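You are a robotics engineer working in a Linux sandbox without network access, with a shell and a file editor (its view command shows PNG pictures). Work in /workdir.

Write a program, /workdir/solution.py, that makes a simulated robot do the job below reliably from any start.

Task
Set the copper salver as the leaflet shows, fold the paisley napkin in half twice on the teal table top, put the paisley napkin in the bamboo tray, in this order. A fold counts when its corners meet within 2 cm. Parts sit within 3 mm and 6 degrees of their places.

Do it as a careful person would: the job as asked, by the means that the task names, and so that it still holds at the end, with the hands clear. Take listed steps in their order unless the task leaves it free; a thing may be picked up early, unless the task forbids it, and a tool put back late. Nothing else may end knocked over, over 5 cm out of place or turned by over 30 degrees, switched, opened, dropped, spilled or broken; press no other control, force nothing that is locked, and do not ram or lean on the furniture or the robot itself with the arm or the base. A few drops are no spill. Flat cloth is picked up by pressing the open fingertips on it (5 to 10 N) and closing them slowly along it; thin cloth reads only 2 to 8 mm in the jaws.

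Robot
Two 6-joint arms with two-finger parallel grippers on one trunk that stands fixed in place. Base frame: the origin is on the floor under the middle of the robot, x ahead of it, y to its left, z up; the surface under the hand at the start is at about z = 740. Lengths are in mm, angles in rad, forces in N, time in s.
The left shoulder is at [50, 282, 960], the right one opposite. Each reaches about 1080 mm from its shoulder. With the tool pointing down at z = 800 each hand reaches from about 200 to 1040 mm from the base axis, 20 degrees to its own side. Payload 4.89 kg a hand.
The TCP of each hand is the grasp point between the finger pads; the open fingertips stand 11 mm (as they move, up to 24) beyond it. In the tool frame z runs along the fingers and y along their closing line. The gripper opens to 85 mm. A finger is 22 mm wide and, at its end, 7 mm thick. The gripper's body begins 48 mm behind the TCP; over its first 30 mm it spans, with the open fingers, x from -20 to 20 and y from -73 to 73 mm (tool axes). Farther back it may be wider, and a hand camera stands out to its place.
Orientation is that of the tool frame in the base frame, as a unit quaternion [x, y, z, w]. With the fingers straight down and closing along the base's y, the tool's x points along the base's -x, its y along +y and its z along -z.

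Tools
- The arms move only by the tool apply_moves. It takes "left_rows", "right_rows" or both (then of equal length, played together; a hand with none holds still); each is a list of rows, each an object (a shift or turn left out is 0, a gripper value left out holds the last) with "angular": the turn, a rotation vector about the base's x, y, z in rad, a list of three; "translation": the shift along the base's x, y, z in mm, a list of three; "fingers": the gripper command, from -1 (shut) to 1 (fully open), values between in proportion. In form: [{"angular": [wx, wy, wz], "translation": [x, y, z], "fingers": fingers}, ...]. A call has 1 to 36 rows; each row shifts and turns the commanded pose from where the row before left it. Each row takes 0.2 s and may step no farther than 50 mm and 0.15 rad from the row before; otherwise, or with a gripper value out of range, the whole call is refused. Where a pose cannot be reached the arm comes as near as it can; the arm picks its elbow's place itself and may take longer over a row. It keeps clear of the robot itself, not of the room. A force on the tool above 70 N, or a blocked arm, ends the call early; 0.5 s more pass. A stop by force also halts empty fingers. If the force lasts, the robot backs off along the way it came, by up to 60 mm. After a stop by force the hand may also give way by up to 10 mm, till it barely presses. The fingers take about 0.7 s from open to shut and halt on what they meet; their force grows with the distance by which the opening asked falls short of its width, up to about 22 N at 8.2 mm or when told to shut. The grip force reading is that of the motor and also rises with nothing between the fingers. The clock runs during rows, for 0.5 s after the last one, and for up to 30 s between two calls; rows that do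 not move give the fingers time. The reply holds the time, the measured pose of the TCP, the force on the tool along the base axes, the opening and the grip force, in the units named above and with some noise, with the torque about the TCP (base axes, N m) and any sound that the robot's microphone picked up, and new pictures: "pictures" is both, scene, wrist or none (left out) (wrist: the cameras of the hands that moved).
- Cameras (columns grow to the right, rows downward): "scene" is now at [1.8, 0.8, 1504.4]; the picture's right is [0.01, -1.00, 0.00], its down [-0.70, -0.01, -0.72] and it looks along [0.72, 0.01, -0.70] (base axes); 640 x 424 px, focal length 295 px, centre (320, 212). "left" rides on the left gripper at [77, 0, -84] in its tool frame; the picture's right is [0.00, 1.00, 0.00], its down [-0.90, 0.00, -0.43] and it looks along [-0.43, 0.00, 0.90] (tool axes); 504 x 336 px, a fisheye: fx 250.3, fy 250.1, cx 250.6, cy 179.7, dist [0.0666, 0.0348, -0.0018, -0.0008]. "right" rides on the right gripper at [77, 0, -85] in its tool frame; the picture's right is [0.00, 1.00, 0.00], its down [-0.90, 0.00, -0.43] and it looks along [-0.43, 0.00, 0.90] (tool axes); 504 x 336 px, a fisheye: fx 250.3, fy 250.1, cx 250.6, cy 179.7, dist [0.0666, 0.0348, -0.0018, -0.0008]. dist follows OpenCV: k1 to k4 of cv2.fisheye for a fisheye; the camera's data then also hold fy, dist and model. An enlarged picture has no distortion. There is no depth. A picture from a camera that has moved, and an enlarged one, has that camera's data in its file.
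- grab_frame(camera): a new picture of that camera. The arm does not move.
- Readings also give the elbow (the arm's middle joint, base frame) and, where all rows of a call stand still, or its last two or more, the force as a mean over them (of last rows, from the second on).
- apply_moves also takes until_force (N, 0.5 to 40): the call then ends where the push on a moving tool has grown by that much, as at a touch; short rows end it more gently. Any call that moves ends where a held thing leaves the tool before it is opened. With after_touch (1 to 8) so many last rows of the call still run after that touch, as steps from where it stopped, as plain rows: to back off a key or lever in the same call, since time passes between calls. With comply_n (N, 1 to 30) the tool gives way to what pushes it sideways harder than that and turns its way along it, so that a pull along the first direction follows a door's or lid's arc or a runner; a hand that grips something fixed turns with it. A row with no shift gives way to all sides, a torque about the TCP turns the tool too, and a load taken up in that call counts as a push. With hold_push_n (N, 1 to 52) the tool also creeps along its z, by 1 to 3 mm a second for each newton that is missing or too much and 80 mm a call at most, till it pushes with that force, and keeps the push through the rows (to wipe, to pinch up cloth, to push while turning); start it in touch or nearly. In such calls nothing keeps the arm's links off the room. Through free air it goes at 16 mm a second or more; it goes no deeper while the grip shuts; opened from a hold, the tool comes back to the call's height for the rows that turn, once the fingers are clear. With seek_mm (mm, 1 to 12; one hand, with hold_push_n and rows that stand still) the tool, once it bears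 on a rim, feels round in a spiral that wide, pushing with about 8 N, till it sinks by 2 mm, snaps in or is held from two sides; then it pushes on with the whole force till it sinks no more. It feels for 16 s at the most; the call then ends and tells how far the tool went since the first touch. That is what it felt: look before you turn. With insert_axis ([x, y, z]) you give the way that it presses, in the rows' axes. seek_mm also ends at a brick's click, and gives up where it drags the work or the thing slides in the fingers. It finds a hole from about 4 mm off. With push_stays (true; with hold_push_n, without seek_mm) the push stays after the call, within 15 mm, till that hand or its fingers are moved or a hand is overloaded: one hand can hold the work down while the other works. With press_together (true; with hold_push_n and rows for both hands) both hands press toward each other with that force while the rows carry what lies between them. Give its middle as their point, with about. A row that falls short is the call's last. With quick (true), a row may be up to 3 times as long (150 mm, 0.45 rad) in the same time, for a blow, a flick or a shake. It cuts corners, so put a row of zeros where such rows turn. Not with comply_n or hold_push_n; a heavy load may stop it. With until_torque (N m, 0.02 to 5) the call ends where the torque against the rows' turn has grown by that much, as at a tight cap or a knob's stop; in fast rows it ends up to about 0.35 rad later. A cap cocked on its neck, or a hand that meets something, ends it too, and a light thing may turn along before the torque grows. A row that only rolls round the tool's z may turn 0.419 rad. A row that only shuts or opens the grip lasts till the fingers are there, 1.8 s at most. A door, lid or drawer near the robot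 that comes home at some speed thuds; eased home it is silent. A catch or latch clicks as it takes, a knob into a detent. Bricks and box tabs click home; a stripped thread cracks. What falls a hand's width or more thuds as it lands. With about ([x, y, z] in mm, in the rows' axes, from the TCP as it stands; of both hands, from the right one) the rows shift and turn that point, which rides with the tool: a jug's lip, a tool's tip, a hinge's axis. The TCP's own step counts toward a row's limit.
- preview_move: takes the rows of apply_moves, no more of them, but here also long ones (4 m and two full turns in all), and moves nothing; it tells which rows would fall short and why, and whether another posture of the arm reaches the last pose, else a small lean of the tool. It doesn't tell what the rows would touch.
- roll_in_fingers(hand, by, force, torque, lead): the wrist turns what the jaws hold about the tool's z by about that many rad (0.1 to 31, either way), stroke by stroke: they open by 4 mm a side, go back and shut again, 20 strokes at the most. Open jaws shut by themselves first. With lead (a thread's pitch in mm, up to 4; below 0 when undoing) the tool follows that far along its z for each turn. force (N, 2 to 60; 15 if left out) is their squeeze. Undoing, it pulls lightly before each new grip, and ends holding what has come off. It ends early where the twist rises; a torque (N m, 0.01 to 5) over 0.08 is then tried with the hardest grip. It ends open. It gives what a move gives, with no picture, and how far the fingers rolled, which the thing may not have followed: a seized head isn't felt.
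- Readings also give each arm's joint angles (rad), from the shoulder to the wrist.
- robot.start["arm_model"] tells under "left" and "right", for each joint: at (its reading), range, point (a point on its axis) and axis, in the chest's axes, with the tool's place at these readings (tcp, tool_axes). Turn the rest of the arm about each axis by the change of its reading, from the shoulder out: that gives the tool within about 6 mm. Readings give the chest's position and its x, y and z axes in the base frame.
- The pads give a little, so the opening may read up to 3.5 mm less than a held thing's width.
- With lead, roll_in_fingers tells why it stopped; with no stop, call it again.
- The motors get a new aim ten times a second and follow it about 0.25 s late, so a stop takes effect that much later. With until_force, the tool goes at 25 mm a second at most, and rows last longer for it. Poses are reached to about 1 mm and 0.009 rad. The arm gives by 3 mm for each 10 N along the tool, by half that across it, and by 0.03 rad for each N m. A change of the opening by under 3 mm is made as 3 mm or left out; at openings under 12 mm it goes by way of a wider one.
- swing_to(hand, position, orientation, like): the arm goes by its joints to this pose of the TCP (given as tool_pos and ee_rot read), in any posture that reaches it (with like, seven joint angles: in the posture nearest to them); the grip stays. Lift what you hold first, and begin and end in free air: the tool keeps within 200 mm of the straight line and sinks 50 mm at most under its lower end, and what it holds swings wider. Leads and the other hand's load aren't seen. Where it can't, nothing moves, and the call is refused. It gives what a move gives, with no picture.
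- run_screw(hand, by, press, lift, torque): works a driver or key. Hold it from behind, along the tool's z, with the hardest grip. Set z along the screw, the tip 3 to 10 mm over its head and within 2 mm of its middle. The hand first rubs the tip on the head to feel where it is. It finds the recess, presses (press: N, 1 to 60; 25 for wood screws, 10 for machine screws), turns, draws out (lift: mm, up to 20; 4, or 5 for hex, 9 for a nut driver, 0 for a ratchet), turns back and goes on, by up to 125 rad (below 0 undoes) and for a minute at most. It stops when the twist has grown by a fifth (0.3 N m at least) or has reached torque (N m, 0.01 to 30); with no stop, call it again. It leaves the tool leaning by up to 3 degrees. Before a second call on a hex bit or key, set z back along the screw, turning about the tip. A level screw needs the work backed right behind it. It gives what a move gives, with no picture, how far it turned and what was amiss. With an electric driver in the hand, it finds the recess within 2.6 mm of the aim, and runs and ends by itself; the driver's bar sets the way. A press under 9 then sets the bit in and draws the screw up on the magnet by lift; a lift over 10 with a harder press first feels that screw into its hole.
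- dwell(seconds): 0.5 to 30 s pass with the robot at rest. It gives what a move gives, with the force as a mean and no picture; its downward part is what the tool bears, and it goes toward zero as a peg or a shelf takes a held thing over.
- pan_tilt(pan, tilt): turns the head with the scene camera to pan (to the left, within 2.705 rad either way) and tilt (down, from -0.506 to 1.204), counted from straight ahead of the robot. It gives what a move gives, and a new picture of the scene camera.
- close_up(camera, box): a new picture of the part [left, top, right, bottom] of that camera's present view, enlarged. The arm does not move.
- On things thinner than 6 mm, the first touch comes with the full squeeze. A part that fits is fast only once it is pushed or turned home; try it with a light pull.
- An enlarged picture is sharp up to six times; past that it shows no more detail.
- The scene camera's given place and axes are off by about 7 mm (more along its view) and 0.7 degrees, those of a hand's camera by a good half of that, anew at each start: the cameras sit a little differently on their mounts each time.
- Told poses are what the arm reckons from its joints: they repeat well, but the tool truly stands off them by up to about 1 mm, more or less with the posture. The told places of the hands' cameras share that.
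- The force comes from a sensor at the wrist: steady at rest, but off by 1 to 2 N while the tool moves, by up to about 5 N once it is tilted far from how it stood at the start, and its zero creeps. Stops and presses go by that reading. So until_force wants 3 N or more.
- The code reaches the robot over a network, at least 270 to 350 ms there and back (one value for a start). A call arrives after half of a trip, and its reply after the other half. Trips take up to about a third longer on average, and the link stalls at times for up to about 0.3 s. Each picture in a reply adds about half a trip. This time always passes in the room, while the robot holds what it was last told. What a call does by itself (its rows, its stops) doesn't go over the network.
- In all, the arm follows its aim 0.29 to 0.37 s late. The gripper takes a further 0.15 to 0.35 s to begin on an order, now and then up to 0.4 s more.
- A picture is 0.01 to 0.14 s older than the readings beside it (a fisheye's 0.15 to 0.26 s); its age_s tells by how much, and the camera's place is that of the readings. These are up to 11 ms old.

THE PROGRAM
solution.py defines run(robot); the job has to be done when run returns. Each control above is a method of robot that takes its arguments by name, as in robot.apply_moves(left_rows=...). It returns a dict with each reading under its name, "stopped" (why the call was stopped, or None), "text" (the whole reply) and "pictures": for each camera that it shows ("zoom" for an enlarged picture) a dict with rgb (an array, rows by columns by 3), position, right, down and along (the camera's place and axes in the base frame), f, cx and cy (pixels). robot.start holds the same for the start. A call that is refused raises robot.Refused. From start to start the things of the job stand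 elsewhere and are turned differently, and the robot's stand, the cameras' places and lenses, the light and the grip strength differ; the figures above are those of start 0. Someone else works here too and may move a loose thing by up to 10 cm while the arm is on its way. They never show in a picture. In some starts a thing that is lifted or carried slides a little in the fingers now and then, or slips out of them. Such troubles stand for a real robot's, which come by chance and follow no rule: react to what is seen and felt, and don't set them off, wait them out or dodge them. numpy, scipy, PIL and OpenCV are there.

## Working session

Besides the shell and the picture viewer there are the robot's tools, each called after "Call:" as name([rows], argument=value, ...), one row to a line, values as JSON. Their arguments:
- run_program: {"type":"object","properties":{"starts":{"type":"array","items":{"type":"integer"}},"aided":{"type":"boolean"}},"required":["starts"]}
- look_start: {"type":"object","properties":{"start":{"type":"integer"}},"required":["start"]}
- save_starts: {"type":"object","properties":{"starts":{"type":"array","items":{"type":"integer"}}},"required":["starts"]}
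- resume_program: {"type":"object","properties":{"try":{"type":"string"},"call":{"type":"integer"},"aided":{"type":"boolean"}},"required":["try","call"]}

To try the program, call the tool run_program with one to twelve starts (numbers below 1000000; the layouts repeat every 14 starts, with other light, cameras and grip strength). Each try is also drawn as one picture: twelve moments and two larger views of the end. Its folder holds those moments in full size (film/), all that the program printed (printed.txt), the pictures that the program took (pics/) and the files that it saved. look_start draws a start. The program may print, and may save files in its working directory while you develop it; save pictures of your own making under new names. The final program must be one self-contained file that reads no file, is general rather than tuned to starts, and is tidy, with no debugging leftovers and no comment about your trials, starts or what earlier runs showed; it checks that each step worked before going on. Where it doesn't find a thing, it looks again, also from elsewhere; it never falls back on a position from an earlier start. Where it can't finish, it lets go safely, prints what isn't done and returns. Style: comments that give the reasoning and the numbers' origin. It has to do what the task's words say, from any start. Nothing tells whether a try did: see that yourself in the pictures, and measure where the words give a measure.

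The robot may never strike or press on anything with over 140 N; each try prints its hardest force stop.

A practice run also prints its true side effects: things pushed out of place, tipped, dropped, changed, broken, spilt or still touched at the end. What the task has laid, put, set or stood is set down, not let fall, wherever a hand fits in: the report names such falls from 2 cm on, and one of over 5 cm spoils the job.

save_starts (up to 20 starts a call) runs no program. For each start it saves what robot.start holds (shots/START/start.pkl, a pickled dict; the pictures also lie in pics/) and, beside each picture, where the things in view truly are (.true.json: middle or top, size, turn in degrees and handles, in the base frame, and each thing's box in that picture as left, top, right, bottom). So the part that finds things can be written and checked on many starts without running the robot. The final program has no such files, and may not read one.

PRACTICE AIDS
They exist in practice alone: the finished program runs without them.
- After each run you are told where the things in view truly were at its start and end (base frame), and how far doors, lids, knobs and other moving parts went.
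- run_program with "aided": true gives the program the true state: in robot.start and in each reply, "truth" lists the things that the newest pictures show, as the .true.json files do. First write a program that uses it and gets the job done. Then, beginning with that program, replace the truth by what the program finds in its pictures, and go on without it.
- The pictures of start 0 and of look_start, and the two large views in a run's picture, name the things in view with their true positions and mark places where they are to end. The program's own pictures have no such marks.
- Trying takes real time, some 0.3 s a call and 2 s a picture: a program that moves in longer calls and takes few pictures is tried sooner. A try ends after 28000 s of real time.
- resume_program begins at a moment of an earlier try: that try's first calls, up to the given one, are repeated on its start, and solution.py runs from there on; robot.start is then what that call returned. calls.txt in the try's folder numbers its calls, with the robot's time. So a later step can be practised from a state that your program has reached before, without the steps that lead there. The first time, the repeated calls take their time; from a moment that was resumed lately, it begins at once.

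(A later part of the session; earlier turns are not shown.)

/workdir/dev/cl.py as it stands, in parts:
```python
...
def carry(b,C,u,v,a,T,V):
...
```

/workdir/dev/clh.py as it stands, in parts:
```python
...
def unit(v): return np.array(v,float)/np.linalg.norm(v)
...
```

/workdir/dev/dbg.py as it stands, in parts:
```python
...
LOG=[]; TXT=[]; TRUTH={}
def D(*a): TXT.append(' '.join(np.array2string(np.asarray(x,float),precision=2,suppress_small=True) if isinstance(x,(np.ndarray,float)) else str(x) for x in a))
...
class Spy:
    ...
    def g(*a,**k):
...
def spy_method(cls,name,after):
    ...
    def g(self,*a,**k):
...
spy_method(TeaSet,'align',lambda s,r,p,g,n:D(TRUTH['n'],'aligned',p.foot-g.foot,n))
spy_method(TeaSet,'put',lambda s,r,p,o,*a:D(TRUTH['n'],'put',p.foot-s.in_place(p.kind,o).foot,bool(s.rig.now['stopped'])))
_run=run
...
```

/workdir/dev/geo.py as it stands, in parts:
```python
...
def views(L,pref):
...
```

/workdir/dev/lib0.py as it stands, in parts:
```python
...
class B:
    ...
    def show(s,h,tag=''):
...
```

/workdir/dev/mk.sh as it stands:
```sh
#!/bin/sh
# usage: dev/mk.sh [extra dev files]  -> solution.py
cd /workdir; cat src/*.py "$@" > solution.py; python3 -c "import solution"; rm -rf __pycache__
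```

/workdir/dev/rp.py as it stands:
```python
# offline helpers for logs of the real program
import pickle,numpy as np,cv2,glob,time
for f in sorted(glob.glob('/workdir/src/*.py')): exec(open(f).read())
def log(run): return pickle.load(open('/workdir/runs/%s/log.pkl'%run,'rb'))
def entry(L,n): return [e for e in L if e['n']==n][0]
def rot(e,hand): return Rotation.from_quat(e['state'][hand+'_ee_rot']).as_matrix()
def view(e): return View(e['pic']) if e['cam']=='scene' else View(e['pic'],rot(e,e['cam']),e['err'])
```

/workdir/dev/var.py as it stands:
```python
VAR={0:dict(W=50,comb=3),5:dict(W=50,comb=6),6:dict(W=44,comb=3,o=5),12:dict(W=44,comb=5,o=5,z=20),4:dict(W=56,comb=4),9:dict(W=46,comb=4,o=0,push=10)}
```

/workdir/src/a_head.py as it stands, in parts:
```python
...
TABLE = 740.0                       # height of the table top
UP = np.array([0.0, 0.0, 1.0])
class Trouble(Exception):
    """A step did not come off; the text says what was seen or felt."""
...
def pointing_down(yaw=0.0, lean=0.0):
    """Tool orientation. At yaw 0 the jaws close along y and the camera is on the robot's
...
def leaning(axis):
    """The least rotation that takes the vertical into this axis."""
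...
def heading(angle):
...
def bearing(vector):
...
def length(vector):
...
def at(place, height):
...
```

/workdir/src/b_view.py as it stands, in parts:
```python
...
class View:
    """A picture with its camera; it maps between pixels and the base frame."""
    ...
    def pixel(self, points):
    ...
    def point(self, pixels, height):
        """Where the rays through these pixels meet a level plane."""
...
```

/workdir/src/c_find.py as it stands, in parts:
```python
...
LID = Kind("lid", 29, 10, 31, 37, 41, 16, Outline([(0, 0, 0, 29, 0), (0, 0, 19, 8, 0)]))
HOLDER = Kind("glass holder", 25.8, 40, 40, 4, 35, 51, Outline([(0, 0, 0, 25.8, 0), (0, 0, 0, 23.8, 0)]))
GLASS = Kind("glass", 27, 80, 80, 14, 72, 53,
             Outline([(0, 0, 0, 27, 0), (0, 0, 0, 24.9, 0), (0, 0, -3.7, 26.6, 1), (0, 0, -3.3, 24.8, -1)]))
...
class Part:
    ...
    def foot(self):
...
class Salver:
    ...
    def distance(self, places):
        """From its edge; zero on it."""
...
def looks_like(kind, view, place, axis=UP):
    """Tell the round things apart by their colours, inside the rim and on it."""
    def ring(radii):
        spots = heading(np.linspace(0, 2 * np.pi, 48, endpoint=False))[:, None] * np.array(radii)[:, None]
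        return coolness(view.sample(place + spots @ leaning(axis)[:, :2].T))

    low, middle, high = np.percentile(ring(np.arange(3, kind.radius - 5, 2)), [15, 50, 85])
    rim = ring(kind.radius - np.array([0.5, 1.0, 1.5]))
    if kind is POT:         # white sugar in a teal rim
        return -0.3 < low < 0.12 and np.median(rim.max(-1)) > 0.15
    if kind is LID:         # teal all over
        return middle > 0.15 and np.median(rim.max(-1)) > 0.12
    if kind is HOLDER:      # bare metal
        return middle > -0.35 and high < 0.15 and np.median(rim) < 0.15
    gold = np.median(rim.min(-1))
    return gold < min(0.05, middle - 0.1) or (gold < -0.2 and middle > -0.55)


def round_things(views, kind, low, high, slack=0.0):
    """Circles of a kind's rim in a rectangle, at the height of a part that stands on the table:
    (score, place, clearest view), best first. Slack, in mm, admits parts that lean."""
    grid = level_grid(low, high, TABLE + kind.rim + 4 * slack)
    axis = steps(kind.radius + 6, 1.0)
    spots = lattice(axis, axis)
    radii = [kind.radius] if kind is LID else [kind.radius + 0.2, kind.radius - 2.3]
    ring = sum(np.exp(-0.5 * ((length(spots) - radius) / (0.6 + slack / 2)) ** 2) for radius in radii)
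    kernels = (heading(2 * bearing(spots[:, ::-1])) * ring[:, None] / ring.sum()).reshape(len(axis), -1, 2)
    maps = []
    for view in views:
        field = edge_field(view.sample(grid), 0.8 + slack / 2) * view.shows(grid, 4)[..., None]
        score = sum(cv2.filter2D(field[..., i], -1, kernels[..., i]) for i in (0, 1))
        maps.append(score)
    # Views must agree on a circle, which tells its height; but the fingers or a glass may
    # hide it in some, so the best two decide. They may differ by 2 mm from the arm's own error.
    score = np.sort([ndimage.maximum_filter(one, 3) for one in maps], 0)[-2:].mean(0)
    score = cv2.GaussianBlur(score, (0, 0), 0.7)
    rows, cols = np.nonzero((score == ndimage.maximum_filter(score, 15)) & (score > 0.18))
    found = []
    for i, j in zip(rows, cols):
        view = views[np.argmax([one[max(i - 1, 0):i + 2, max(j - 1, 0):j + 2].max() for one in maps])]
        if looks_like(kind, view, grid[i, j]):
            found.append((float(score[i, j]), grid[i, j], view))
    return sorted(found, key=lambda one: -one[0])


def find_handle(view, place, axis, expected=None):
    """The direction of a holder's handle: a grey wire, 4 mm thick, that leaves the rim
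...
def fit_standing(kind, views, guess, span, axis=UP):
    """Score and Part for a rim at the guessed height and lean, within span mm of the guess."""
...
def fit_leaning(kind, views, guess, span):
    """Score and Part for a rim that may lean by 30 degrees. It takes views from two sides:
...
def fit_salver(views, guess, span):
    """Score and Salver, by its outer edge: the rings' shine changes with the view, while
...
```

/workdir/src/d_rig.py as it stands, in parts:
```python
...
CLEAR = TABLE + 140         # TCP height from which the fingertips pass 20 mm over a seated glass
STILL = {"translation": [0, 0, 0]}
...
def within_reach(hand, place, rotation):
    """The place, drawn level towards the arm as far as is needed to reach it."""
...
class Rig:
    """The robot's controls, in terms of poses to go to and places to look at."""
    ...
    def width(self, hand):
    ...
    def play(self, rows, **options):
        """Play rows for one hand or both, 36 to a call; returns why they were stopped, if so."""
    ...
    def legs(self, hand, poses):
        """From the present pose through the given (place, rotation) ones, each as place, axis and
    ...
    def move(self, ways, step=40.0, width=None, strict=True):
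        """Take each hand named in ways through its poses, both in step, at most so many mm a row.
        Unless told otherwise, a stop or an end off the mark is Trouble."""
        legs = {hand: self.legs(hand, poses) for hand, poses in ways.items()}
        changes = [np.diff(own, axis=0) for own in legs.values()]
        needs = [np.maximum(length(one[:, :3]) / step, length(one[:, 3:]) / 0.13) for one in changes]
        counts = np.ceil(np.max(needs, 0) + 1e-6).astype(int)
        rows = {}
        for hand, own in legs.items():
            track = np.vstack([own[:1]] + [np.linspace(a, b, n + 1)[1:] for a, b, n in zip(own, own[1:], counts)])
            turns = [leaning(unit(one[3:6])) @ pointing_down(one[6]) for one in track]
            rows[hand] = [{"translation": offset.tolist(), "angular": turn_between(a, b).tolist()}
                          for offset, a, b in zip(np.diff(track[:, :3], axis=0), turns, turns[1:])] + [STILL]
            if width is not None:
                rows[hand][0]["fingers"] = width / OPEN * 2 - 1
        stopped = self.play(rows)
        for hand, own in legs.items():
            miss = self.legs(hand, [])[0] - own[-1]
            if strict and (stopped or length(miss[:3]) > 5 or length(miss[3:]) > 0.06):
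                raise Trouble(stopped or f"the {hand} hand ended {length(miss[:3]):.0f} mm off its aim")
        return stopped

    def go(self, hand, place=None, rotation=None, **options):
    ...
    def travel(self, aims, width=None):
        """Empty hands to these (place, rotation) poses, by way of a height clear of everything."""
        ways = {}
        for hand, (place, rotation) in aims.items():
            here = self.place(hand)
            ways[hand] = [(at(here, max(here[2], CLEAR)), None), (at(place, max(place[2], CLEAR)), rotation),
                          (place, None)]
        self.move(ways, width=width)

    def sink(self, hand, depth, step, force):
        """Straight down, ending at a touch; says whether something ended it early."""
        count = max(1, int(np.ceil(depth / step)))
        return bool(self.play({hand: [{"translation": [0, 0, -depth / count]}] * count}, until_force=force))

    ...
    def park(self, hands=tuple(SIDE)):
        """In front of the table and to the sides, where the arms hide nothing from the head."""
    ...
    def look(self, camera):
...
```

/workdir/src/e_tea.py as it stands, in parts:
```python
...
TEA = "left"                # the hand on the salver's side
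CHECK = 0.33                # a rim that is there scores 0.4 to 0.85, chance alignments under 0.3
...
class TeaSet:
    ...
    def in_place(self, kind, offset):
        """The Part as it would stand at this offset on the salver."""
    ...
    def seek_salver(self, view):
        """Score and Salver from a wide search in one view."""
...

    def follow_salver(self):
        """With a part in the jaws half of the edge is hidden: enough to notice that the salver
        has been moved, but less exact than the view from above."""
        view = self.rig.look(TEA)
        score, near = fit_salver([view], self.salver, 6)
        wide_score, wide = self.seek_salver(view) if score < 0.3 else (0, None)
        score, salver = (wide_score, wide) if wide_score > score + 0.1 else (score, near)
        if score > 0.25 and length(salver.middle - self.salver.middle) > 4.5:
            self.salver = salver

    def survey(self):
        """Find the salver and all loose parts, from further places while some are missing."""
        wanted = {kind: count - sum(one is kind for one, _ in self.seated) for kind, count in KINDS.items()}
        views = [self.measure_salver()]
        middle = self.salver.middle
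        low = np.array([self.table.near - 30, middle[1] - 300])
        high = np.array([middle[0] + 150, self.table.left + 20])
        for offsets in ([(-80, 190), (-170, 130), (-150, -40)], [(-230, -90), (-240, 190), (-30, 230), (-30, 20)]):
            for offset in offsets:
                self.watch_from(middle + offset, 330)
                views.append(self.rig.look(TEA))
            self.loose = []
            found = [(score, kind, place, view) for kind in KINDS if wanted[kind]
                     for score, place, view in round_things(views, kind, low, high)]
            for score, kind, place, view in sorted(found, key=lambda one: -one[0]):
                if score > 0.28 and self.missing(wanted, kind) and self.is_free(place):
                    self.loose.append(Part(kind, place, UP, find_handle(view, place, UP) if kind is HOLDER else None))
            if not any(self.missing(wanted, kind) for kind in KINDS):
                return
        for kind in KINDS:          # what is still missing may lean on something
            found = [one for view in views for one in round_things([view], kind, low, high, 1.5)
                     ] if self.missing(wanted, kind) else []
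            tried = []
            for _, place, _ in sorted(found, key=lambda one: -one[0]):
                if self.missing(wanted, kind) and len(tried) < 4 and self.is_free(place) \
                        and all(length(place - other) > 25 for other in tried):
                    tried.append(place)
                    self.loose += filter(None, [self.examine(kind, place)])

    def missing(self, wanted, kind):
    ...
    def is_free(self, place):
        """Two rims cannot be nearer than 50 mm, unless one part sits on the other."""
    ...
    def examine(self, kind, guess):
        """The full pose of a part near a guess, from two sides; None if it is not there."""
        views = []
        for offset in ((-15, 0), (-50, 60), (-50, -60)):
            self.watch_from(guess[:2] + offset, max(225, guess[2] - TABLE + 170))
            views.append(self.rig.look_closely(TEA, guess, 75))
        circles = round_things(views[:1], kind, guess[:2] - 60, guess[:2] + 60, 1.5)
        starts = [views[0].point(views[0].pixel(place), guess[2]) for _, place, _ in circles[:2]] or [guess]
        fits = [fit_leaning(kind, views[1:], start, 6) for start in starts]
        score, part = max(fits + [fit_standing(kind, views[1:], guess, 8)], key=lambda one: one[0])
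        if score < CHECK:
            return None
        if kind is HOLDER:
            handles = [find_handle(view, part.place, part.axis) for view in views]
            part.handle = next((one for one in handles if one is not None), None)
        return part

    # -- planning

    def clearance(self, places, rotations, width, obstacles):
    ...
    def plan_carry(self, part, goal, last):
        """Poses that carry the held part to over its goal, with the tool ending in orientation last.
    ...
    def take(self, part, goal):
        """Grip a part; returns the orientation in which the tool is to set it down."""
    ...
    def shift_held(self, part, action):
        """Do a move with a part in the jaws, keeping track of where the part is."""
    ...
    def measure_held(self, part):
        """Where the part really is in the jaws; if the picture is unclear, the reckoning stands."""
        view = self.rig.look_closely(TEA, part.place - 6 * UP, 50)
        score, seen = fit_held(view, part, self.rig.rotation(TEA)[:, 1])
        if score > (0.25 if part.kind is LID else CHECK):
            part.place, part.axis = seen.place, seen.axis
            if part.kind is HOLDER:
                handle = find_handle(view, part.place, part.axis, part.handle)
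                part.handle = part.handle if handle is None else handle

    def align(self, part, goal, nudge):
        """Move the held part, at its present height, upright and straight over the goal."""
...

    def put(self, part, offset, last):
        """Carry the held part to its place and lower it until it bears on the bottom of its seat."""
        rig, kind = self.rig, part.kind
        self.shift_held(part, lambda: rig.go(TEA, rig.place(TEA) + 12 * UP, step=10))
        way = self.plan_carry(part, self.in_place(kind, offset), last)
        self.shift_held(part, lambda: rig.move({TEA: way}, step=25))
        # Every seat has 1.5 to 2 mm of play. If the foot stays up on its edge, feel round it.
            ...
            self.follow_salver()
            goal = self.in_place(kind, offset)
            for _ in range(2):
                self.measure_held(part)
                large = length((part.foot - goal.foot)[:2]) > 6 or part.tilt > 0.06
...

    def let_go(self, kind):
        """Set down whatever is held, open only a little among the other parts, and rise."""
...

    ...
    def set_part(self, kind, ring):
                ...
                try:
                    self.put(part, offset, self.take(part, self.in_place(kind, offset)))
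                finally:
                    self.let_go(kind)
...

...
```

```bash
cd /workdir; python3 - <<'E'
def rep(f,a,b):
    s=open(f).read(); assert a in s,(f,a); open(f,'w').write(s.replace(a,b))
def between(f,a,b,new):
    s=open(f).read(); i=s.index(a); j=s.index(b,i); open(f,'w').write(s[:i]+new+s[j:])
f='src/c_find.py'
rep(f,'''        view = views[np.argmax([one[max(i - 1, 0):i + 2, max(j - 1, 0):j + 2].max() for one in maps])]
        if looks_like(kind, view, grid[i, j]):
            found.append((float(score[i, j]), grid[i, j], view))
''','''        clearest = np.argsort([-one[i, j] for one in maps])[:2]        # glare may spoil the colours in one
        fitting = [views[index] for index in clearest if looks_like(kind, views[index], grid[i, j])]
        if fitting:
            found.append((float(score[i, j]) - 0.04 * (len(clearest) - len(fitting)), grid[i, j], fitting[0]))
''')
rep(f,'''        score = sum(cv2.filter2D(field[..., i], -1, kernels[..., i]) for i in (0, 1))
        maps.append(score)
''','''        score = sum(cv2.filter2D(field[..., i], -1, kernels[..., i]) for i in (0, 1))
        maps.append(ndimage.maximum_filter(score, 3))
''')
rep(f,'''    score = np.sort([ndimage.maximum_filter(one, 3) for one in maps], 0)[-2:].mean(0)
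    score = cv2.GaussianBlur(score, (0, 0), 0.7)
''','''    score = cv2.GaussianBlur(np.sort(maps, 0)[-2:].mean(0), (0, 0), 0.7)
''')
f='src/d_rig.py'
between(f,'        ways = {}\n        for hand, (place, rotation) in aims.items():','    def sink(','''        for strict in (False, True):    # a pose on the way may be out of reach and leave the end short
            ways = {}
            for hand, (place, rotation) in aims.items():
                here = self.place(hand)
                ways[hand] = [(at(here, max(here[2], CLEAR)), None), (at(place, max(place[2], CLEAR)), rotation),
                              (place, None)]
            if self.move(ways, width=width, strict=strict):
                return

''')
rep(f,'''        Unless told otherwise, a stop or an end off the mark is Trouble."""''','''        Says whether they got there; if strict, a stop or an end off the mark is Trouble."""''')
between(f,'        stopped = self.play(rows)\n','    def go(','''        problem = self.play(rows)
        for hand, own in legs.items():
            miss = self.legs(hand, [])[0] - own[-1]
            if not problem and (length(miss[:3]) > 5 or length(miss[3:]) > 0.06):
                problem = f"the {hand} hand ended {length(miss[:3]):.0f} mm off its aim"
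        if problem and (strict or self.now["stopped"]):
            raise Trouble(problem)
        return not problem

''')
f='src/e_tea.py'
between(f,'    def follow_salver(self):','    def survey(self):','''    def salver_has_moved(self):
        """With a part in the jaws half of the edge is hidden: too little to measure it by, but
        enough to notice that someone has put the salver elsewhere."""
        view = self.rig.look(TEA)
        score, _ = fit_salver([view], self.salver, 6)
        wide_score, wide = self.seek_salver(view) if score < 0.25 else (0, None)
        return wide_score > max(score + 0.1, 0.3) and length(wide.middle - self.salver.middle) > 20

''')
rep(f,"self.table.near - 30, middle[1] - 300","self.table.near - 90, middle[1] - 300")
rep(f,"self.table.left + 20]","self.table.left + 60]")
between(f,'        fits = [fit_leaning(kind, views[1:], start, 6)','        if kind is HOLDER:\n            handles','''        fits = [fit_leaning(kind, views[1:], start, 6) for start in starts]
        # Upright on the table, on the salver's floor or in its seat is far likelier than leaning.
        for height in {0, 4, kind.seat}:
            for start in starts:
                start = views[0].point(views[0].pixel(start), TABLE + height + kind.rim)
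                score, part = fit_standing(kind, views[1:], start, 6)
                fits.append((score + 0.03, part))
        score, part = max(fits, key=lambda one: one[0])
        if score < CHECK + 0.03 or not any(looks_like(kind, view, part.place, part.axis) for view in views):
            return None
''')
rep(f,'''                    self.loose += filter(None, [self.examine(kind, place)])
''','''                    part = self.examine(kind, place)
                    self.loose += [part] if part and self.is_free(part.place) else []
''')
rep(f,'''        if score > (0.25 if part.kind is LID else CHECK):
            part.place, part.axis = seen.place, seen.axis
            if part.kind is HOLDER:
                handle = find_handle(view, part.place, part.axis, part.handle)
                part.handle = part.handle if handle is None else handle
''','''        if score < (0.25 if part.kind is LID else CHECK):
            return
        slid = length(seen.place - part.place) > 4
        part.place, part.axis = seen.place, seen.axis
        handle = find_handle(view, part.place, part.axis, part.handle) if part.kind is HOLDER else None
        # Closing jaws turn a holder by up to 4 degrees, and this view is no better than that.
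        if handle is not None and (slid or handle @ part.handle > np.cos(np.radians(7))):
            part.handle = handle if slid else unit(handle + part.handle)
''')
between(f,'    def put(self, part, offset, last):','    def let_go(self, kind):','''    def carry(self, part, goal, last):
        rig = self.rig
        self.shift_held(part, lambda: rig.go(TEA, rig.place(TEA) + 12 * UP, step=10))
        way = self.plan_carry(part, goal, last)
        self.shift_held(part, lambda: rig.move({TEA: way}, step=25))

    def lower(self, part, goal, nudge=(0, 0)):
        """Lower the held part till it bears; says whether that is at the height of the goal.
        If not, it is lifted again."""
        rig = self.rig
        for _ in range(2):
            self.measure_held(part)
            large = length((part.foot - goal.foot)[:2]) > 6 or part.tilt > 0.06
            self.align(part, goal, nudge)
            if not large:
                break
        # The deepest seat, a holder, takes a glass by 30 mm; the rings and the pot take 7 mm.
        entry = goal.foot[2] + (30 if part.kind is GLASS else 7)
        if part.foot[2] > entry + 5:
            self.shift_held(part, lambda: rig.sink(TEA, part.foot[2] - entry - 4, 4, 4))
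        if not rig.now["stopped"]:
            self.shift_held(part, lambda: rig.sink(TEA, part.foot[2] - goal.foot[2] + 5, 1.2, 4))
        if part.foot[2] > goal.foot[2] + 3:
            self.measure_held(part)         # it may only have slid in the fingers
        if part.foot[2] < goal.foot[2] + 3:
            return True
        self.shift_held(part, lambda: rig.go(TEA, rig.place(TEA) + max(5, entry + 6 - part.foot[2]) * UP, step=6))
        return False

    def put(self, part, goal, last):
        """Carry the held part to its place and seat it; failing that, take it back."""
        origin, first = copy.copy(part), self.rig.rotation(TEA)
        self.carry(part, goal, last)
        # Every seat has 1.5 to 2 mm of play. If the foot stays up on its edge, feel round it.
        for nudge in [np.zeros(2)] * 2 + list(2.2 * heading(np.radians([0, 180, 60, 240, 120, 300]))):
            if self.salver_has_moved():
                break
            if self.lower(part, goal, nudge):
                return
        if origin.tilt < 0.06 and self.salver.distance(origin.place[:2]) > 40:
            self.carry(part, origin, first)
            self.lower(part, origin)
        raise Trouble(f"the {part.kind.name} does not go into its seat")

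''')
rep(f,'''                    self.put(part, offset, self.take(part, self.in_place(kind, offset)))
''','''                    goal = self.in_place(kind, offset)
                    self.put(part, goal, self.take(part, goal))
''')
f='dev/dbg.py'
s=open(f).read(); i=s.index("spy_method(TeaSet,'put'"); j=s.index('\n',i)
open(f,'w').write(s[:i]+"spy_method(TeaSet,'lower',lambda s,r,p,g,*a:D(TRUTH['n'],'lower',r,p.foot-g.foot,bool(s.rig.now['stopped'])))"+s[j:])
E
grep -n "strict=False\|if rig.move\|if rig.go" src/*.py; cat dev/lib0.py dev/clh.py dev/f1.py dev/f2.py dev/cl.py
```

```text
src/e_tea.py:359:        rig.go(TEA, at(rig.place(TEA), max(CLEAR, rig.place(TEA)[2] + 35)), step=15, strict=False)
import numpy as np, cv2, pickle, time
from scipy.spatial.transform import Rotation as Rot
DOWN=np.array([[-1.,0,0],[0,1,0],[0,0,-1]])
def rotv(v): return Rot.from_rotvec(v).as_matrix()
def logr(R): return Rot.from_matrix(R).as_rotvec()
def down(yaw=0.,tilt=0.):
    # tilt>0: fingers point away from the camera side (forward at yaw 0)
    return rotv([0,0,yaw])@rotv([0,-tilt,0])@DOWN
def fing(w): return float(np.clip(w/85*2-1,-1,1))
class B:
    def __init__(s,robot):
        s.r=robot; s.last=robot.start; s.log=[]
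    def pos(s,h): return np.array(s.last[h+'_tool_pos'],float)
    def rot(s,h): return Rot.from_quat(s.last[h+'_ee_rot']).as_matrix()
    def note(s,r):
        if 'left_tool_pos' in r: s.last=r
        return r
    def rows(s,h,wps,step=45,turn=0.14):
        p,R=s.pos(h),s.rot(h); out=[]
        for wp in wps:
            q,Q=wp[0],wp[1]
            q=p if q is None else np.array(q,float); Q=R if Q is None else Q
            w=logr(Q@R.T); n=int(max(1,np.ceil(np.linalg.norm(q-p)/step),np.ceil(np.linalg.norm(w)/turn)))
            for i in range(n):
                row={'translation':((q-p)/n).tolist(),'angular':(w/n).tolist()}
                if len(wp)>2 and wp[2] is not None: row['fingers']=fing(wp[2])
                out.append(row)
            p,R=q,Q
        return out
    def go(s,left=None,right=None,step=45,turn=0.14,still=0,**kw):
        a={}
        if left: a['left_rows']=s.rows('left',left,step,turn)
        if right: a['right_rows']=s.rows('right',right,step,turn)
        n=max(len(v) for v in a.values())+still
        for v in a.values(): v+= [{'translation':[0,0,0]}]*(n-len(v))
        for i in range(0,n,36):
            r=s.note(s.r.apply_moves(**{k:v[i:i+36] for k,v in a.items()},**kw))
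            if r['stopped']:
                if 'until_force' not in kw: print('STOP',r['stopped'])
                break
        return r
    def g(s,h,*wps,**kw): return s.go(**{h:list(wps)},**kw)
    def show(s,h,tag=''):
        L=s.last
        print(tag,h,'t',L['time'],L[h+'_tool_pos'],'rot',np.round(logr(s.rot(h)@DOWN.T),3),'F',L[h+'_contact_force'],'w',L[h+'_width'],L[h+'_grip_force'],'j',L[h+'_joint angles'])
    def keep(s,tag,r):
        for k,p in r['pictures'].items():
            s.log.append(dict(tag=tag,cam=k,pic=p,state={a:b for a,b in s.last.items() if a not in('pictures','text','arm_model')},truth=r.get('truth')))
        return r
    def dump(s): pickle.dump(s.log,open('log.pkl','wb'))
def proj(P,X):
    v=np.asarray(X,float)-P['position']; c=np.stack([v@np.array(P['right']),v@np.array(P['down']),v@np.array(P['along'])],-1)
    if 'dist' not in P: return np.array([P['cx'],P['cy']])+P['f']*c[...,:2]/c[...,2:]
    r=np.hypot(c[...,0],c[...,1])+1e-9; th=np.arctan2(r,c[...,2]); k=P['dist']
    d=th*(1+k[0]*th**2+k[1]*th**4+k[2]*th**6+k[3]*th**8)/r
    return np.stack([P['cx']+P['f']*d*c[...,0],P['cy']+P['fy']*d*c[...,1]],-1)
def nap(r):
    for t in r.get('truth') or []:
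        if t['name']=='paisley napkin': return t
def snap(b,tag,c=(780,-170,770),h=260):
    P=b.r.start['pictures']['scene']; u=proj(P,c); k=h*P['f']/np.linalg.norm(np.array(c)-P['position'])
    r=b.keep(tag,b.r.close_up(camera='scene',box=[int(u[0]-k),int(u[1]-k*.66),int(u[0]+k),int(u[1]+k*.66)]))
    t=nap(r); print(tag,t and (t['own_corners'],t['top_z'],t['lies_open'],{k:v for k,v in t.items() if k not in('own_corners','top_z','lies_open','name','corners','box')}))
    return t
def pinch(b,hs,w0,push=7,n=8):
    still=[{'translation':[0,0,0]}]*3
    r=b.note(b.r.apply_moves(**{h+'_rows':still for h in hs},hold_push_n=push))
    for h in hs: b.show(h,'pressed')
    rows=[{'fingers':fing(w)} for w in np.linspace(w0,0,n+1)[1:]]+[{'fingers':-1}]*3
    r=b.note(b.r.apply_moves(**{h+'_rows':rows for h in hs},hold_push_n=push))
    for h in hs: b.show(h,'pinched')
    print(r['stopped'])
P0=None
def snap(b,tag,c=(760,-170,770),h=260):
    P=dict(position=np.array([1.8,.8,1504.4]),right=[0.0097,-1,0],down=[-.6981,-.0068,-.716],along=[.716,.007,-.6981],f=294.9,cx=320,cy=212); u=proj(P,c); k=h*P['f']/np.linalg.norm(np.array(c)-P['position'])
    r=b.keep(tag,b.r.close_up(camera='scene',box=[int(u[0]-k),int(u[1]-k*.66),int(u[0]+k),int(u[1]+k*.66)]))
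    t=nap(r); print(tag,t and (t['own_corners'],t['top_z'],t['lies_open'],{k:v for k,v in t.items() if k not in('own_corners','top_z','lies_open','name','corners','box')}))
    return t
STARTS={545.4:0,626.3:1,693.0:2,544.4:3,674.4:4,684.9:5,595.9:6,395.5:7,631.7:8,720.2:9,683.9:10,652.7:11,576.5:12,512.9:13}
def snap(b,tag,c,h=200):
    P=b.P0; u=proj(P,c); k=h*P['f']/np.linalg.norm(np.array(c)-P['position'])
    r=b.keep(tag,b.r.close_up(camera='scene',box=[int(u[0]-k),int(u[1]-k*.66),int(u[0]+k),int(u[1]+k*.66)]))
    t=nap(r)
    if t is None:
        for cam in('right','left'):
            t=t or nap(b.r.grab_frame(camera=cam))
    C=np.array(t['own_corners'])
    print('#',tag,C.astype(int).tolist(),'top',t['top_z'],'open',t['lies_open'],'d03 %.0f d12 %.0f max %.0f'%(np.linalg.norm(C[0]-C[3]),np.linalg.norm(C[1]-C[2]),max(np.linalg.norm(a-c) for a in C for c in C)))
    return C
def unit(v): return np.array(v,float)/np.linalg.norm(v)
def P3(p,z): return np.array([p[0],p[1],z])


def pinch(b,hs,w0,push=7,dw=4):
    b.note(b.r.apply_moves(**{h+'_rows':[{'translation':[0,0,0]}]*5 for h in hs},hold_push_n=push))
    rows=[{'fingers':fing(w)} for w in np.arange(w0-dw,12,-dw)]+[{'fingers':-1}]*2
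    b.note(b.r.apply_moves(**{h+'_rows':rows for h in hs},hold_push_n=push))
    print('  pinch',[b.last[h+'_width'] for h in hs])
def park(b): b.go(left=[([520,420,1000],down(0))],right=[([520,-500,1000],down(0))])
def fold1(b,C,edge,V):
    u=unit((C[3]+C[2]-C[0]-C[1])[:2]); v=np.array([-u[1],u[0]]); a=np.arctan2(u[1],u[0])
    W=V['W']; H={'left':(1,0,3),'right':(-1,1,2)}; o=V.get('o',8); pv=V.get('pv',18)
    G={h:C[i,:2]+(o+W/2)*u-s*pv*v for h,(s,i,j) in H.items()}
    R0={h:down(a-s*np.pi/2) for h,(s,i,j) in H.items()}
    b.go(**{h:[(P3(G[h],900),R0[h],W),(P3(G[h],770),None)] for h in H},still=1)
    pinch(b,list(H),W,push=V.get('push',9))
    back=max(0,min(C[0,0],C[1,0])+171-(edge+35))
    b.go(**{h:[(P3(G[h]+s*u,z),None) for s,z in [(0,790),(-back*.3,825),(-back+50,860)]] for h in H},step=15,still=1)
    D=snap(b,'drag',P3((C[0]+C[2])/2-[100,0,0],760),260)
    m=o+W+V.get('dm',0)
    E={h:D[j,:2]-m*u-s*v*pv for h,(s,i,j) in H.items()}
    zr=764+V.get('z',8); L=171-m
    b.go(**{h:[(P3(E[h]+s*u,z),None) for s,z in [(-L,764+L*.9),(-L/2,764+L*.72),(-18,764+40),(0,zr)]] for h in H},step=15,still=1)
    b.go(**{h:[(None,None,V.get('open',60))] for h in H},still=3)
    snap(b,'open',P3((D[2]+D[3])/2-[85,0,0],750),230)
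    zc=740+1+20+V['comb']
    b.go(**{h:[(P3(E[h],zc),None),(P3(E[h]+u*(m+35),zc),None)] for h in H},step=8)
    b.go(**{h:[(b.pos(h)+[0,0,90],None)] for h in H},step=15)
    park(b)
    return snap(b,'fold1',P3((D[2]+D[3])/2-[85,0,0],750),230),u,v,a
def run(robot):
    b=B(robot); b.P0=robot.start['pictures']['scene']
    n=STARTS[robot.start['left_tool_pos'][0]]; V=VAR[n]; print('variant',n,V)
    tr={t['name']:t for t in robot.start['truth']}
    C=np.array(tr['paisley napkin']['own_corners']); edge=tr['teal table top']['top'][0]-365
    try: fold1(b,C,edge,V)
    finally: b.dump()
def fold1(b,C,edge,V):
    u=unit((C[3]+C[2]-C[0]-C[1])[:2]); v=np.array([-u[1],u[0]]); a=np.arctan2(u[1],u[0])
    W=V.get('W1',56); ins=V.get('in1',24)
    G={'left':(C[0]+C[3])[:2]/2-ins*v,'right':(C[1]+C[2])[:2]/2+ins*v}
    R={'left':down(a+np.pi/2),'right':down(a-np.pi/2)}
    b.go(**{h:[(P3(G[h],900),R[h],W),(P3(G[h],770),None)] for h in G},still=1)
    pinch(b,list(G),W)
    back=min(G[h][0] for h in G)-(edge+V.get('xf',62))
    s0=150-back
    t=V.get('t1',0.5); T=lambda h,k: rotv(P3(v,0)*-t*k)@R[h]
    b.go(**{h:[(P3(G[h]+s*u,z),None) for s,z in [(0,800),(min(s0,0),930)]] for h in G},step=15,still=2)
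    snap(b,'hang1',P3((C[0]+C[2])/2,800),260)
    b.go(**{h:[(P3(G[h]+(s-back)*u,z),T(h,k)) for s,z,k in [(125,905,0),(80,860,.3),(35,815,.7),(0,776,1)]] for h in G},step=15,still=1)
    b.go(**{h:[(None,None,V.get('o1',30))] for h in G},still=2)
    b.go(**{h:[(b.pos(h)+P3(-25*u,40),None),(b.pos(h)+P3(-40*u,120),R[h])] for h in G},step=15)
    park(b)
    return snap(b,'fold1',P3((G['left']+G['right'])/2-(back-60)*u,750),230),u,v,a
def fold2(b,C,u,v,a,V):
    M=C[:,:2].mean(0); W=V.get('W2',56)
    if V.get('two'):
        G={'left':M-V.get('near',145)*u,'right':M-V.get('far',26)*u}
        R={'left':down(a+np.pi*0,V.get('lean',0.4)),'right':down(a+np.pi*.97)}
        b.go(right=[(P3(G['right'],880),R['right'],W),(P3(G['right'],774),None)])
        pv=b.r.preview_move(left_rows=b.rows('left',[(P3(G['left'],880),R['left']),(P3(G['left'],774),None)],step=100,turn=.3)); print(pv['text'][:400])
        b.go(left=[(P3(G['left'],880),R['left'],W),(P3(G['left'],774),None)],still=1)
        print(G,b.pos('left'),b.pos('right'))
        sg=1
    else:
        G={'right':M-V.get('far',83)*u}; R={'right':down(a)}; sg=V.get('sg',-1)
        b.go(**{h:[(P3(G[h],900),R[h],W),(P3(G[h],774),None)] for h in G},still=1)
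    pinch(b,list(G),W)
    b.go(**{h:[(P3(G[h],z),None) for z in [800,V.get('H2',935)]] for h in G},step=15,still=2)
    snap(b,'hang2',P3(M-80*u,830),200)
    b.go(**{h:[(P3(G[h]+(150-s)*v*sg,z),None) for s,z in [(125,905),(80,860),(35,815),(0,776)]] for h in G},step=15,still=1)
    b.go(**{h:[(None,None,V.get('o2',40))] for h in G},still=2)
    b.go(**{h:[(b.pos(h)+P3(25*v*sg,40),None),(b.pos(h)+P3(25*v*sg,120),None)] for h in G},step=15)
    if 'left' in G: b.go(left=[([520,300,1000],down(0))])
    park(b)
    return snap(b,'fold2',P3(M-80*u+80*v*sg,750),150)
def run(robot):
    b=B(robot); b.P0=robot.start['pictures']['scene']
    n=STARTS[robot.start['left_tool_pos'][0]]; V=VAR[n]; print('variant',n,V)
    tr={t['name']:t for t in robot.start['truth']}
    C=np.array(tr['paisley napkin']['own_corners']); edge=tr['teal table top']['top'][0]-365
    try:
        C,u,v,a=fold1(b,C,edge,V)
        fold2(b,C,u,v,a,V)
    finally: b.dump()
STARTS={545.4:0,626.3:1,693.0:2,544.4:3,674.4:4,684.9:5,595.9:6,395.5:7,631.7:8,720.2:9,683.9:10,652.7:11,576.5:12,512.9:13}
def snap(b,tag,c,h=200):
    P=b.P0; u=proj(P,c); k=h*P['f']/np.linalg.norm(np.array(c)-P['position'])
    r=b.keep(tag,b.r.close_up(camera='scene',box=[int(u[0]-k),int(u[1]-k*.66),int(u[0]+k),int(u[1]+k*.66)]))
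    t=nap(r)
    if t is None:
        for cam in('right','left'):
            t=t or nap(b.r.grab_frame(camera=cam))
    C=np.array(t['own_corners'])
    print('#',tag,C.astype(int).tolist(),'top',t['top_z'],'open',t['lies_open'],'d03 %.0f d12 %.0f max %.0f'%(np.linalg.norm(C[0]-C[3]),np.linalg.norm(C[1]-C[2]),max(np.linalg.norm(a-c) for a in C for c in C)))
    return C
def unit(v): return np.array(v,float)/np.linalg.norm(v)
def P3(p,z): return np.array([p[0],p[1],z])
def pinch(b,hs,w0,push=7,dw=5):
    b.note(b.r.apply_moves(**{h+'_rows':[{'translation':[0,0,0]}]*4 for h in hs},hold_push_n=push))
    z=[b.pos(h)[2] for h in hs]
    rows=[{'fingers':fing(w)} for w in np.arange(w0-dw,12,-dw)]+[{'fingers':-1}]
    b.note(b.r.apply_moves(**{h+'_rows':rows for h in hs},hold_push_n=push))
    print('  pinch',[(z[i],b.pos(h)[2],b.last[h+'_width'],b.last[h+'_contact_force'][2]) for i,h in enumerate(hs)])
def fold1(b,C,edge,V):
    u=unit((C[3]+C[2]-C[0]-C[1])[:2]); v=np.array([-u[1],u[0]]); a=np.arctan2(u[1],u[0])
    W=V.get('W1',30); a1=V.get('a1',16); b1=V.get('b1',16)
    L=C[0,:2]+a1*u-b1*v; R=C[1,:2]+a1*u+b1*v
    b.go(left=[(P3(L,900),down(a-np.pi/2),W),(P3(L,772),None)],right=[(P3(R,900),down(a+np.pi/2),W),(P3(R,772),None)],still=1)
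    pinch(b,['left','right'],W)
    back=max(0,min(C[0,0],C[1,0])+171-(edge+35))
    def both(pts,**k): return b.go(left=[(P3(L+s*u,z),None) for s,z in pts],right=[(P3(R+s*u,z),None) for s,z in pts],**k)
    both([(0,790),(-back*.3,830),(-back+70,870)],step=15,still=1)
    D=snap(b,'drag',P3((C[0]+C[2])/2-[100,0,0],760),260)
    d1=V.get('d1',34)
    Le=D[3,:2]-d1*u-b1*v; Re=D[2,:2]-d1*u+b1*v
    def both(pts,**k): return b.go(left=[(P3(Le+s*u,z),None) for s,z in pts],right=[(P3(Re+s*u,z),None) for s,z in pts],**k)
    zr=V.get('z1',771)
    both([(-140,764+125),(-70,764+100),(-20,764+50),(0,764+20),(0,zr)],step=15,still=1)
    wo=V.get('o1',20)
    b.go(left=[(None,None,wo)],right=[(None,None,wo)],still=1)
    f=V.get('f1',0)
    both([(f,zr+25),(f,880)],step=15)
    b.go(left=[([550,400,1000],down(0))],right=[([550,-450,1000],down(0))])
    return snap(b,'fold1',P3((D[2]+D[3])/2-[85,0,0],750),230),u,v,a
def fold2(b,C,u,v,a,V):
    A=(C[0]+C[3])[:2]/2-80*u; Z=(C[1]+C[2])[:2]/2-80*u
    h='left' if A[1]+Z[1]>0 else 'right'
    W=V.get('W2',30); a2=V.get('a2',14); d2=V.get('d2',34); off=V.get('off2',0)
    p=A-a2*v+off*u
    b.g(h,(P3(p,900),down(a),W),(P3(p,775),None),still=1)
    pinch(b,[h],W)
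    e=Z+d2*v+off*u+V.get('back2',0)*v
    t=V.get('t2',0)
    Rt=lambda k: rotv(np.r_[u,0]*t*k)@down(a)
    zr=V.get('z2',774); H=V.get('H2',125)
    b.g(h,(P3(p-10*v,805),None),(P3(p-60*v,764+H*.75),None),(P3(e+140*v,764+H),Rt(.3)),(P3(e+70*v,764+H*.8),Rt(.7)),(P3(e+20*v,764+45),Rt(1)),(P3(e,zr+10),None),(P3(e,zr),None),step=15,still=1)
    print('  held',b.last[h+'_width'])
    b.g(h,(None,None,V.get('o2',24)),still=1)
    f=V.get('f2',0)
    b.g(h,(P3(e-f*v,zr+30),None),(P3(e-f*v,880),down(a)),step=15)
    b.g(h,([550,400 if h=='left' else -500,1000],down(0)))
    return snap(b,'fold2',P3(Z+85*v,750),150)
def carry(b,C,u,v,a,T,V):
    h='right'; kind=V.get('k3','edge'); W=V.get('W3',40); a3=V.get('a3',26)
    K=C[:,:2].mean(0); ty=np.radians((T['yaw']+45)%90-45); tu=np.array([np.cos(ty),np.sin(ty)]); tv=np.array([-tu[1],tu[0]]); tc=np.array(T['top'][:2])
    du=V.get('u3',80)
    rot={'edge':0,'spine':np.pi/2,'diag':np.pi/4,'dspine':np.pi*.75}[kind]
    p=K-du*u+a3*v
    b.g(h,(P3(p,900),down(a+rot),W),(P3(p,778),None),still=1)
    pinch(b,[h],W)
    e=tc+(83-du)*tu-(83-a3+V.get('over3',5))*tv
    H=V.get('H3',60)
    s=e+215*tv
    if V.get('hang'):
        b.g(h,(P3(p-20*v,830),None),(P3(p-30*v,990),None),(P3(e+120*tv,990),down(ty+rot)),(P3(e+120*tv,940),None),(P3(e+70*tv,860),None),(P3(e+20*tv,800),None),(P3(e,782),None),step=15,still=1)
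    else:
        b.g(h,(P3(p,764+H),None),(P3(s,764+H),down(ty+rot)),(P3(e+30*tv,764+H),None),(P3(e,790),None),(P3(e,782),None),step=15,still=1)
    print('  held',b.last[h+'_width'])
    snap(b,'laid',P3(tc,760),190)
    if V.get('spread',1):
        rows=[{'translation':[0,0,0]}]*3+[{'fingers':fing(w)} for w in np.arange(16,W+1,6)]+[{'fingers':fing(W)}]
        b.note(b.r.apply_moves(right_rows=rows,hold_push_n=3))
    else: b.g(h,(None,None,28),still=1)
    b.g(h,(P3(e,880),None),step=15)
    b.g(h,([500,-600,1000],down(0)))
    return snap(b,'end',P3(tc,750),190)
def run(robot):
    b=B(robot); b.P0=robot.start['pictures']['scene']
    n=STARTS[robot.start['left_tool_pos'][0]]; V=VAR[n]; print('variant',n,V)
    tr={t['name']:t for t in robot.start['truth']}
    C=np.array(tr['paisley napkin']['own_corners']); edge=tr['teal table top']['top'][0]-365
    try:
        C,u,v,a=fold1(b,C,edge,V)
        C=fold2(b,C,u,v,a,V)
        carry(b,C,u,v,a,tr['guest basket'],V)
    finally: b.dump()
```

```bash
cd /workdir
cat > dev/x1.py <<'E'

STARTS={545.4:0,626.3:1,693.0:2,544.4:3,674.4:4,684.9:5,595.9:6,395.5:7,631.7:8,720.2:9,683.9:10,652.7:11,576.5:12,512.9:13}
def nap(r):
    for t in r.get('truth') or []:
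        if t['name']=='paisley napkin': return t
def snap(rig,tag,c,h=220,quiet=False):
    v=View(rig.robot.start['pictures']['scene']); u=v.pixel(c); k=h*v.focal[0]/length(c-v.eye)
    r=rig.robot.close_up(camera='scene',box=[int(u[0]-k),int(u[1]-k*.66),int(u[0]+k),int(u[1]+k*.66)]); LOG[-1]['tag']+=' '+tag
    t=nap(r)
    for cam in('right','left'): t=t or nap(rig.robot.grab_frame(camera=cam))
    C=np.array(t['own_corners'])
    D('#',tag,C.astype(int).tolist(),'top',t['top_z'],'open',t['lies_open'],'d03 %.0f d12 %.0f max %.0f'%(length(C[0]-C[3]),length(C[1]-C[2]),max(length(a-c) for a in C for c in C)))
    return C
def fing(w): return {'fingers':float(np.clip(w/85*2-1,-1,1))}
def pinch(rig,hs,w0,push=9,dw=4):
    rig.play({h:[STILL]*5 for h in hs},hold_push_n=push)
    rig.play({h:[fing(w) for w in np.arange(w0-dw,12,-dw)]+[fing(0)]*2 for h in hs},hold_push_n=push)
    D('  pinch',[rig.width(h) for h in hs],[rig.place(h)[2] for h in hs])
def spread(rig,hs,w1,push):
    rows=[fing(w) for w in np.arange(16,w1,6)]+[fing(w1)]+[STILL]*2
    if push:
        rig.play({h:[STILL]*4 for h in hs},hold_push_n=push)
        rig.play({h:rows for h in hs},hold_push_n=push)
    else: rig.play({h:rows for h in hs})
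    D('  spread',[rig.place(h)[2] for h in hs])
def mv(rig,ways,step=15,**k):
    try: rig.move(ways,step=step,**k)
    except Trouble as t: D('TROUBLE',t)
def top_view(rig,c,tag,hand='right',h=200):
    R=pointing_down(0,-0.25); p=within_reach(hand,at(c,TABLE+h)-R@[77,0,-84]+[0,0,84],R)
    rig.travel({hand:(p,R)},width=85); rig.look(hand); LOG[-1]['tag']+=' '+tag
def fold1(rig,C,edge,V):
    u=unit((C[3]+C[2]-C[0]-C[1])[:2]); v=np.array([-u[1],u[0]]); a=bearing(u)
    W=V.get('W',50); H={'left':(1,0,3),'right':(-1,1,2)}; o=V.get('o',4); pv=V.get('pv',18)
    G={h:C[i,:2]+(o+W/2)*u-s*pv*v for h,(s,i,j) in H.items()}
    rig.travel({h:(at(G[h],770),pointing_down(a-s*np.pi/2)) for h,(s,i,j) in H.items()},width=W)
    pinch(rig,list(H),W)
    L=342-o-W; x0=edge+V.get('x0',45)-(G['left'][0]+G['right'][0])/2
    mv(rig,{h:[(at(G[h]+s*u,765+z),None) for s,z in [(0,25),(x0,120),(x0,L+25)]] for h in H},step=20)
    snap(rig,'hang',at(G['left']/2+G['right']/2,900),300)
    mv(rig,{h:[(at(G[h]+(x0+s)*u,765+z),None) for s,z in [(40,L-15),(205,L-171),(175,L-175)]] for h in H})
    Dn=snap(rig,'half',at(G['left']/2+G['right']/2+60*u,780),260)
    for h in H: rig.look(h)
    E={h:Dn[j,:2]+(o+W/2+V.get('dm',0))*u-s*v*pv for h,(s,i,j) in H.items()}
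    R=171-o-W
    mv(rig,{h:[(at(E[h]+s*u,765+z),None) for s,z in [(R*.85,R*.85),(R*.45,R*.62),(14,28),(0,V.get('z',6))]] for h in H})
    spread(rig,list(H),V.get('open',W),V.get('sp',3))
    mv(rig,{h:[(rig.place(h)+60*UP,None)] for h in H})
    rig.park()
    return snap(rig,'fold1',at((Dn[2]+Dn[3])[:2]/2+85*u,750),230),u,v,a
def fold2(rig,C,u,v,a,V):
    h='right'; W=V.get('W2',64); o=V.get('o2',6); off=V.get('off2',80)
    G=(C[1]+C[2])[:2]/2+off*u+(o+W/2)*v
    rig.travel({h:(at(G,772),pointing_down(a))},width=W)
    pinch(rig,[h],W)
    L=344-o-W; y0=V.get('y0',-10)
    mv(rig,{h:[(at(G+s*v,765+z),None) for s,z in [(0,25),(y0,120),(y0,L+30)]]},step=20)
    snap(rig,'hang2',at(G,900),300)
    mv(rig,{h:[(at(G+(y0+s)*v,765+z),None) for s,z in [(40,L-15),(205,L-171),(175,L-175)]]})
    Dn=snap(rig,'half2',at(G+80*v,780),200)
    rig.look(h)
    E=(Dn[0]+Dn[3])[:2]/2+off*u+(o+W/2)*v
    R=171-o-W
    mv(rig,{h:[(at(E+s*v,765+z),None) for s,z in [(R*.85,R*.85),(R*.45,R*.62),(14,30),(0,V.get('z2',10))]]})
    spread(rig,[h],V.get('open2',W),V.get('sp2',3))
    mv(rig,{h:[(rig.place(h)+60*UP,None)]})
    top_view(rig,E+50*v,'top2')
    rig.park([h])
    return snap(rig,'fold2',at(E+50*v,750),150)
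def carry(rig,C,u,v,a,T,V):
    h='right'; W=V.get('W3',64); o=V.get('o3',8); off=V.get('off3',75)
    K=C[:,:2].mean(0); ty=np.radians((T['yaw']+45)%90-45); tu=heading(ty); tv=heading(ty+np.pi/2); tc=np.array(T['top'][:2])
    G=K+off*u+(o+W/2)*v
    rig.travel({h:(at(G,776),pointing_down(a))},width=W)
    pinch(rig,[h],W)
    e=tc-(85-off)*tu-(88-o-W/2)*tv; H=V.get('H3',65)
    mv(rig,{h:[(at(G,765+H),None),(at(e+200*tv,765+H),pointing_down(ty)),(at(e+30*tv,765+H),None),(at(e,790),None),(at(e,780),None)]})
    D('held',rig.width(h))
    spread(rig,[h],V.get('open3',W),V.get('sp3',3))
    mv(rig,{h:[(rig.place(h)+80*UP,None)]})
    top_view(rig,tc,'top3')
    rig.park([h])
    return snap(rig,'end',at(tc,750),190)
def _run(robot):
    rig=Rig(robot); n=STARTS[robot.start['left_tool_pos'][0]]; V=VAR.get(n,{}); D('variant',n,V)
    tr={t['name']:t for t in robot.start['truth']}
    C=np.array(tr['paisley napkin']['own_corners']); edge=tr['teal table top']['top'][0]-365
    C,u,v,a=fold1(rig,C,edge,V)
    if V.get('stop')==1: return
    C=fold2(rig,C,u,v,a,V)
    if V.get('stop')==2: return
    carry(rig,C,u,v,a,tr['guest basket'],V)
E
echo "VAR={0:dict(),5:dict(sp=0,sp2=0,sp3=0,z=3,z2=6)}" > dev/var.py; dev/mk.sh dev/dbg.py dev/var.py dev/x1.py
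```

```text
(no output)
```

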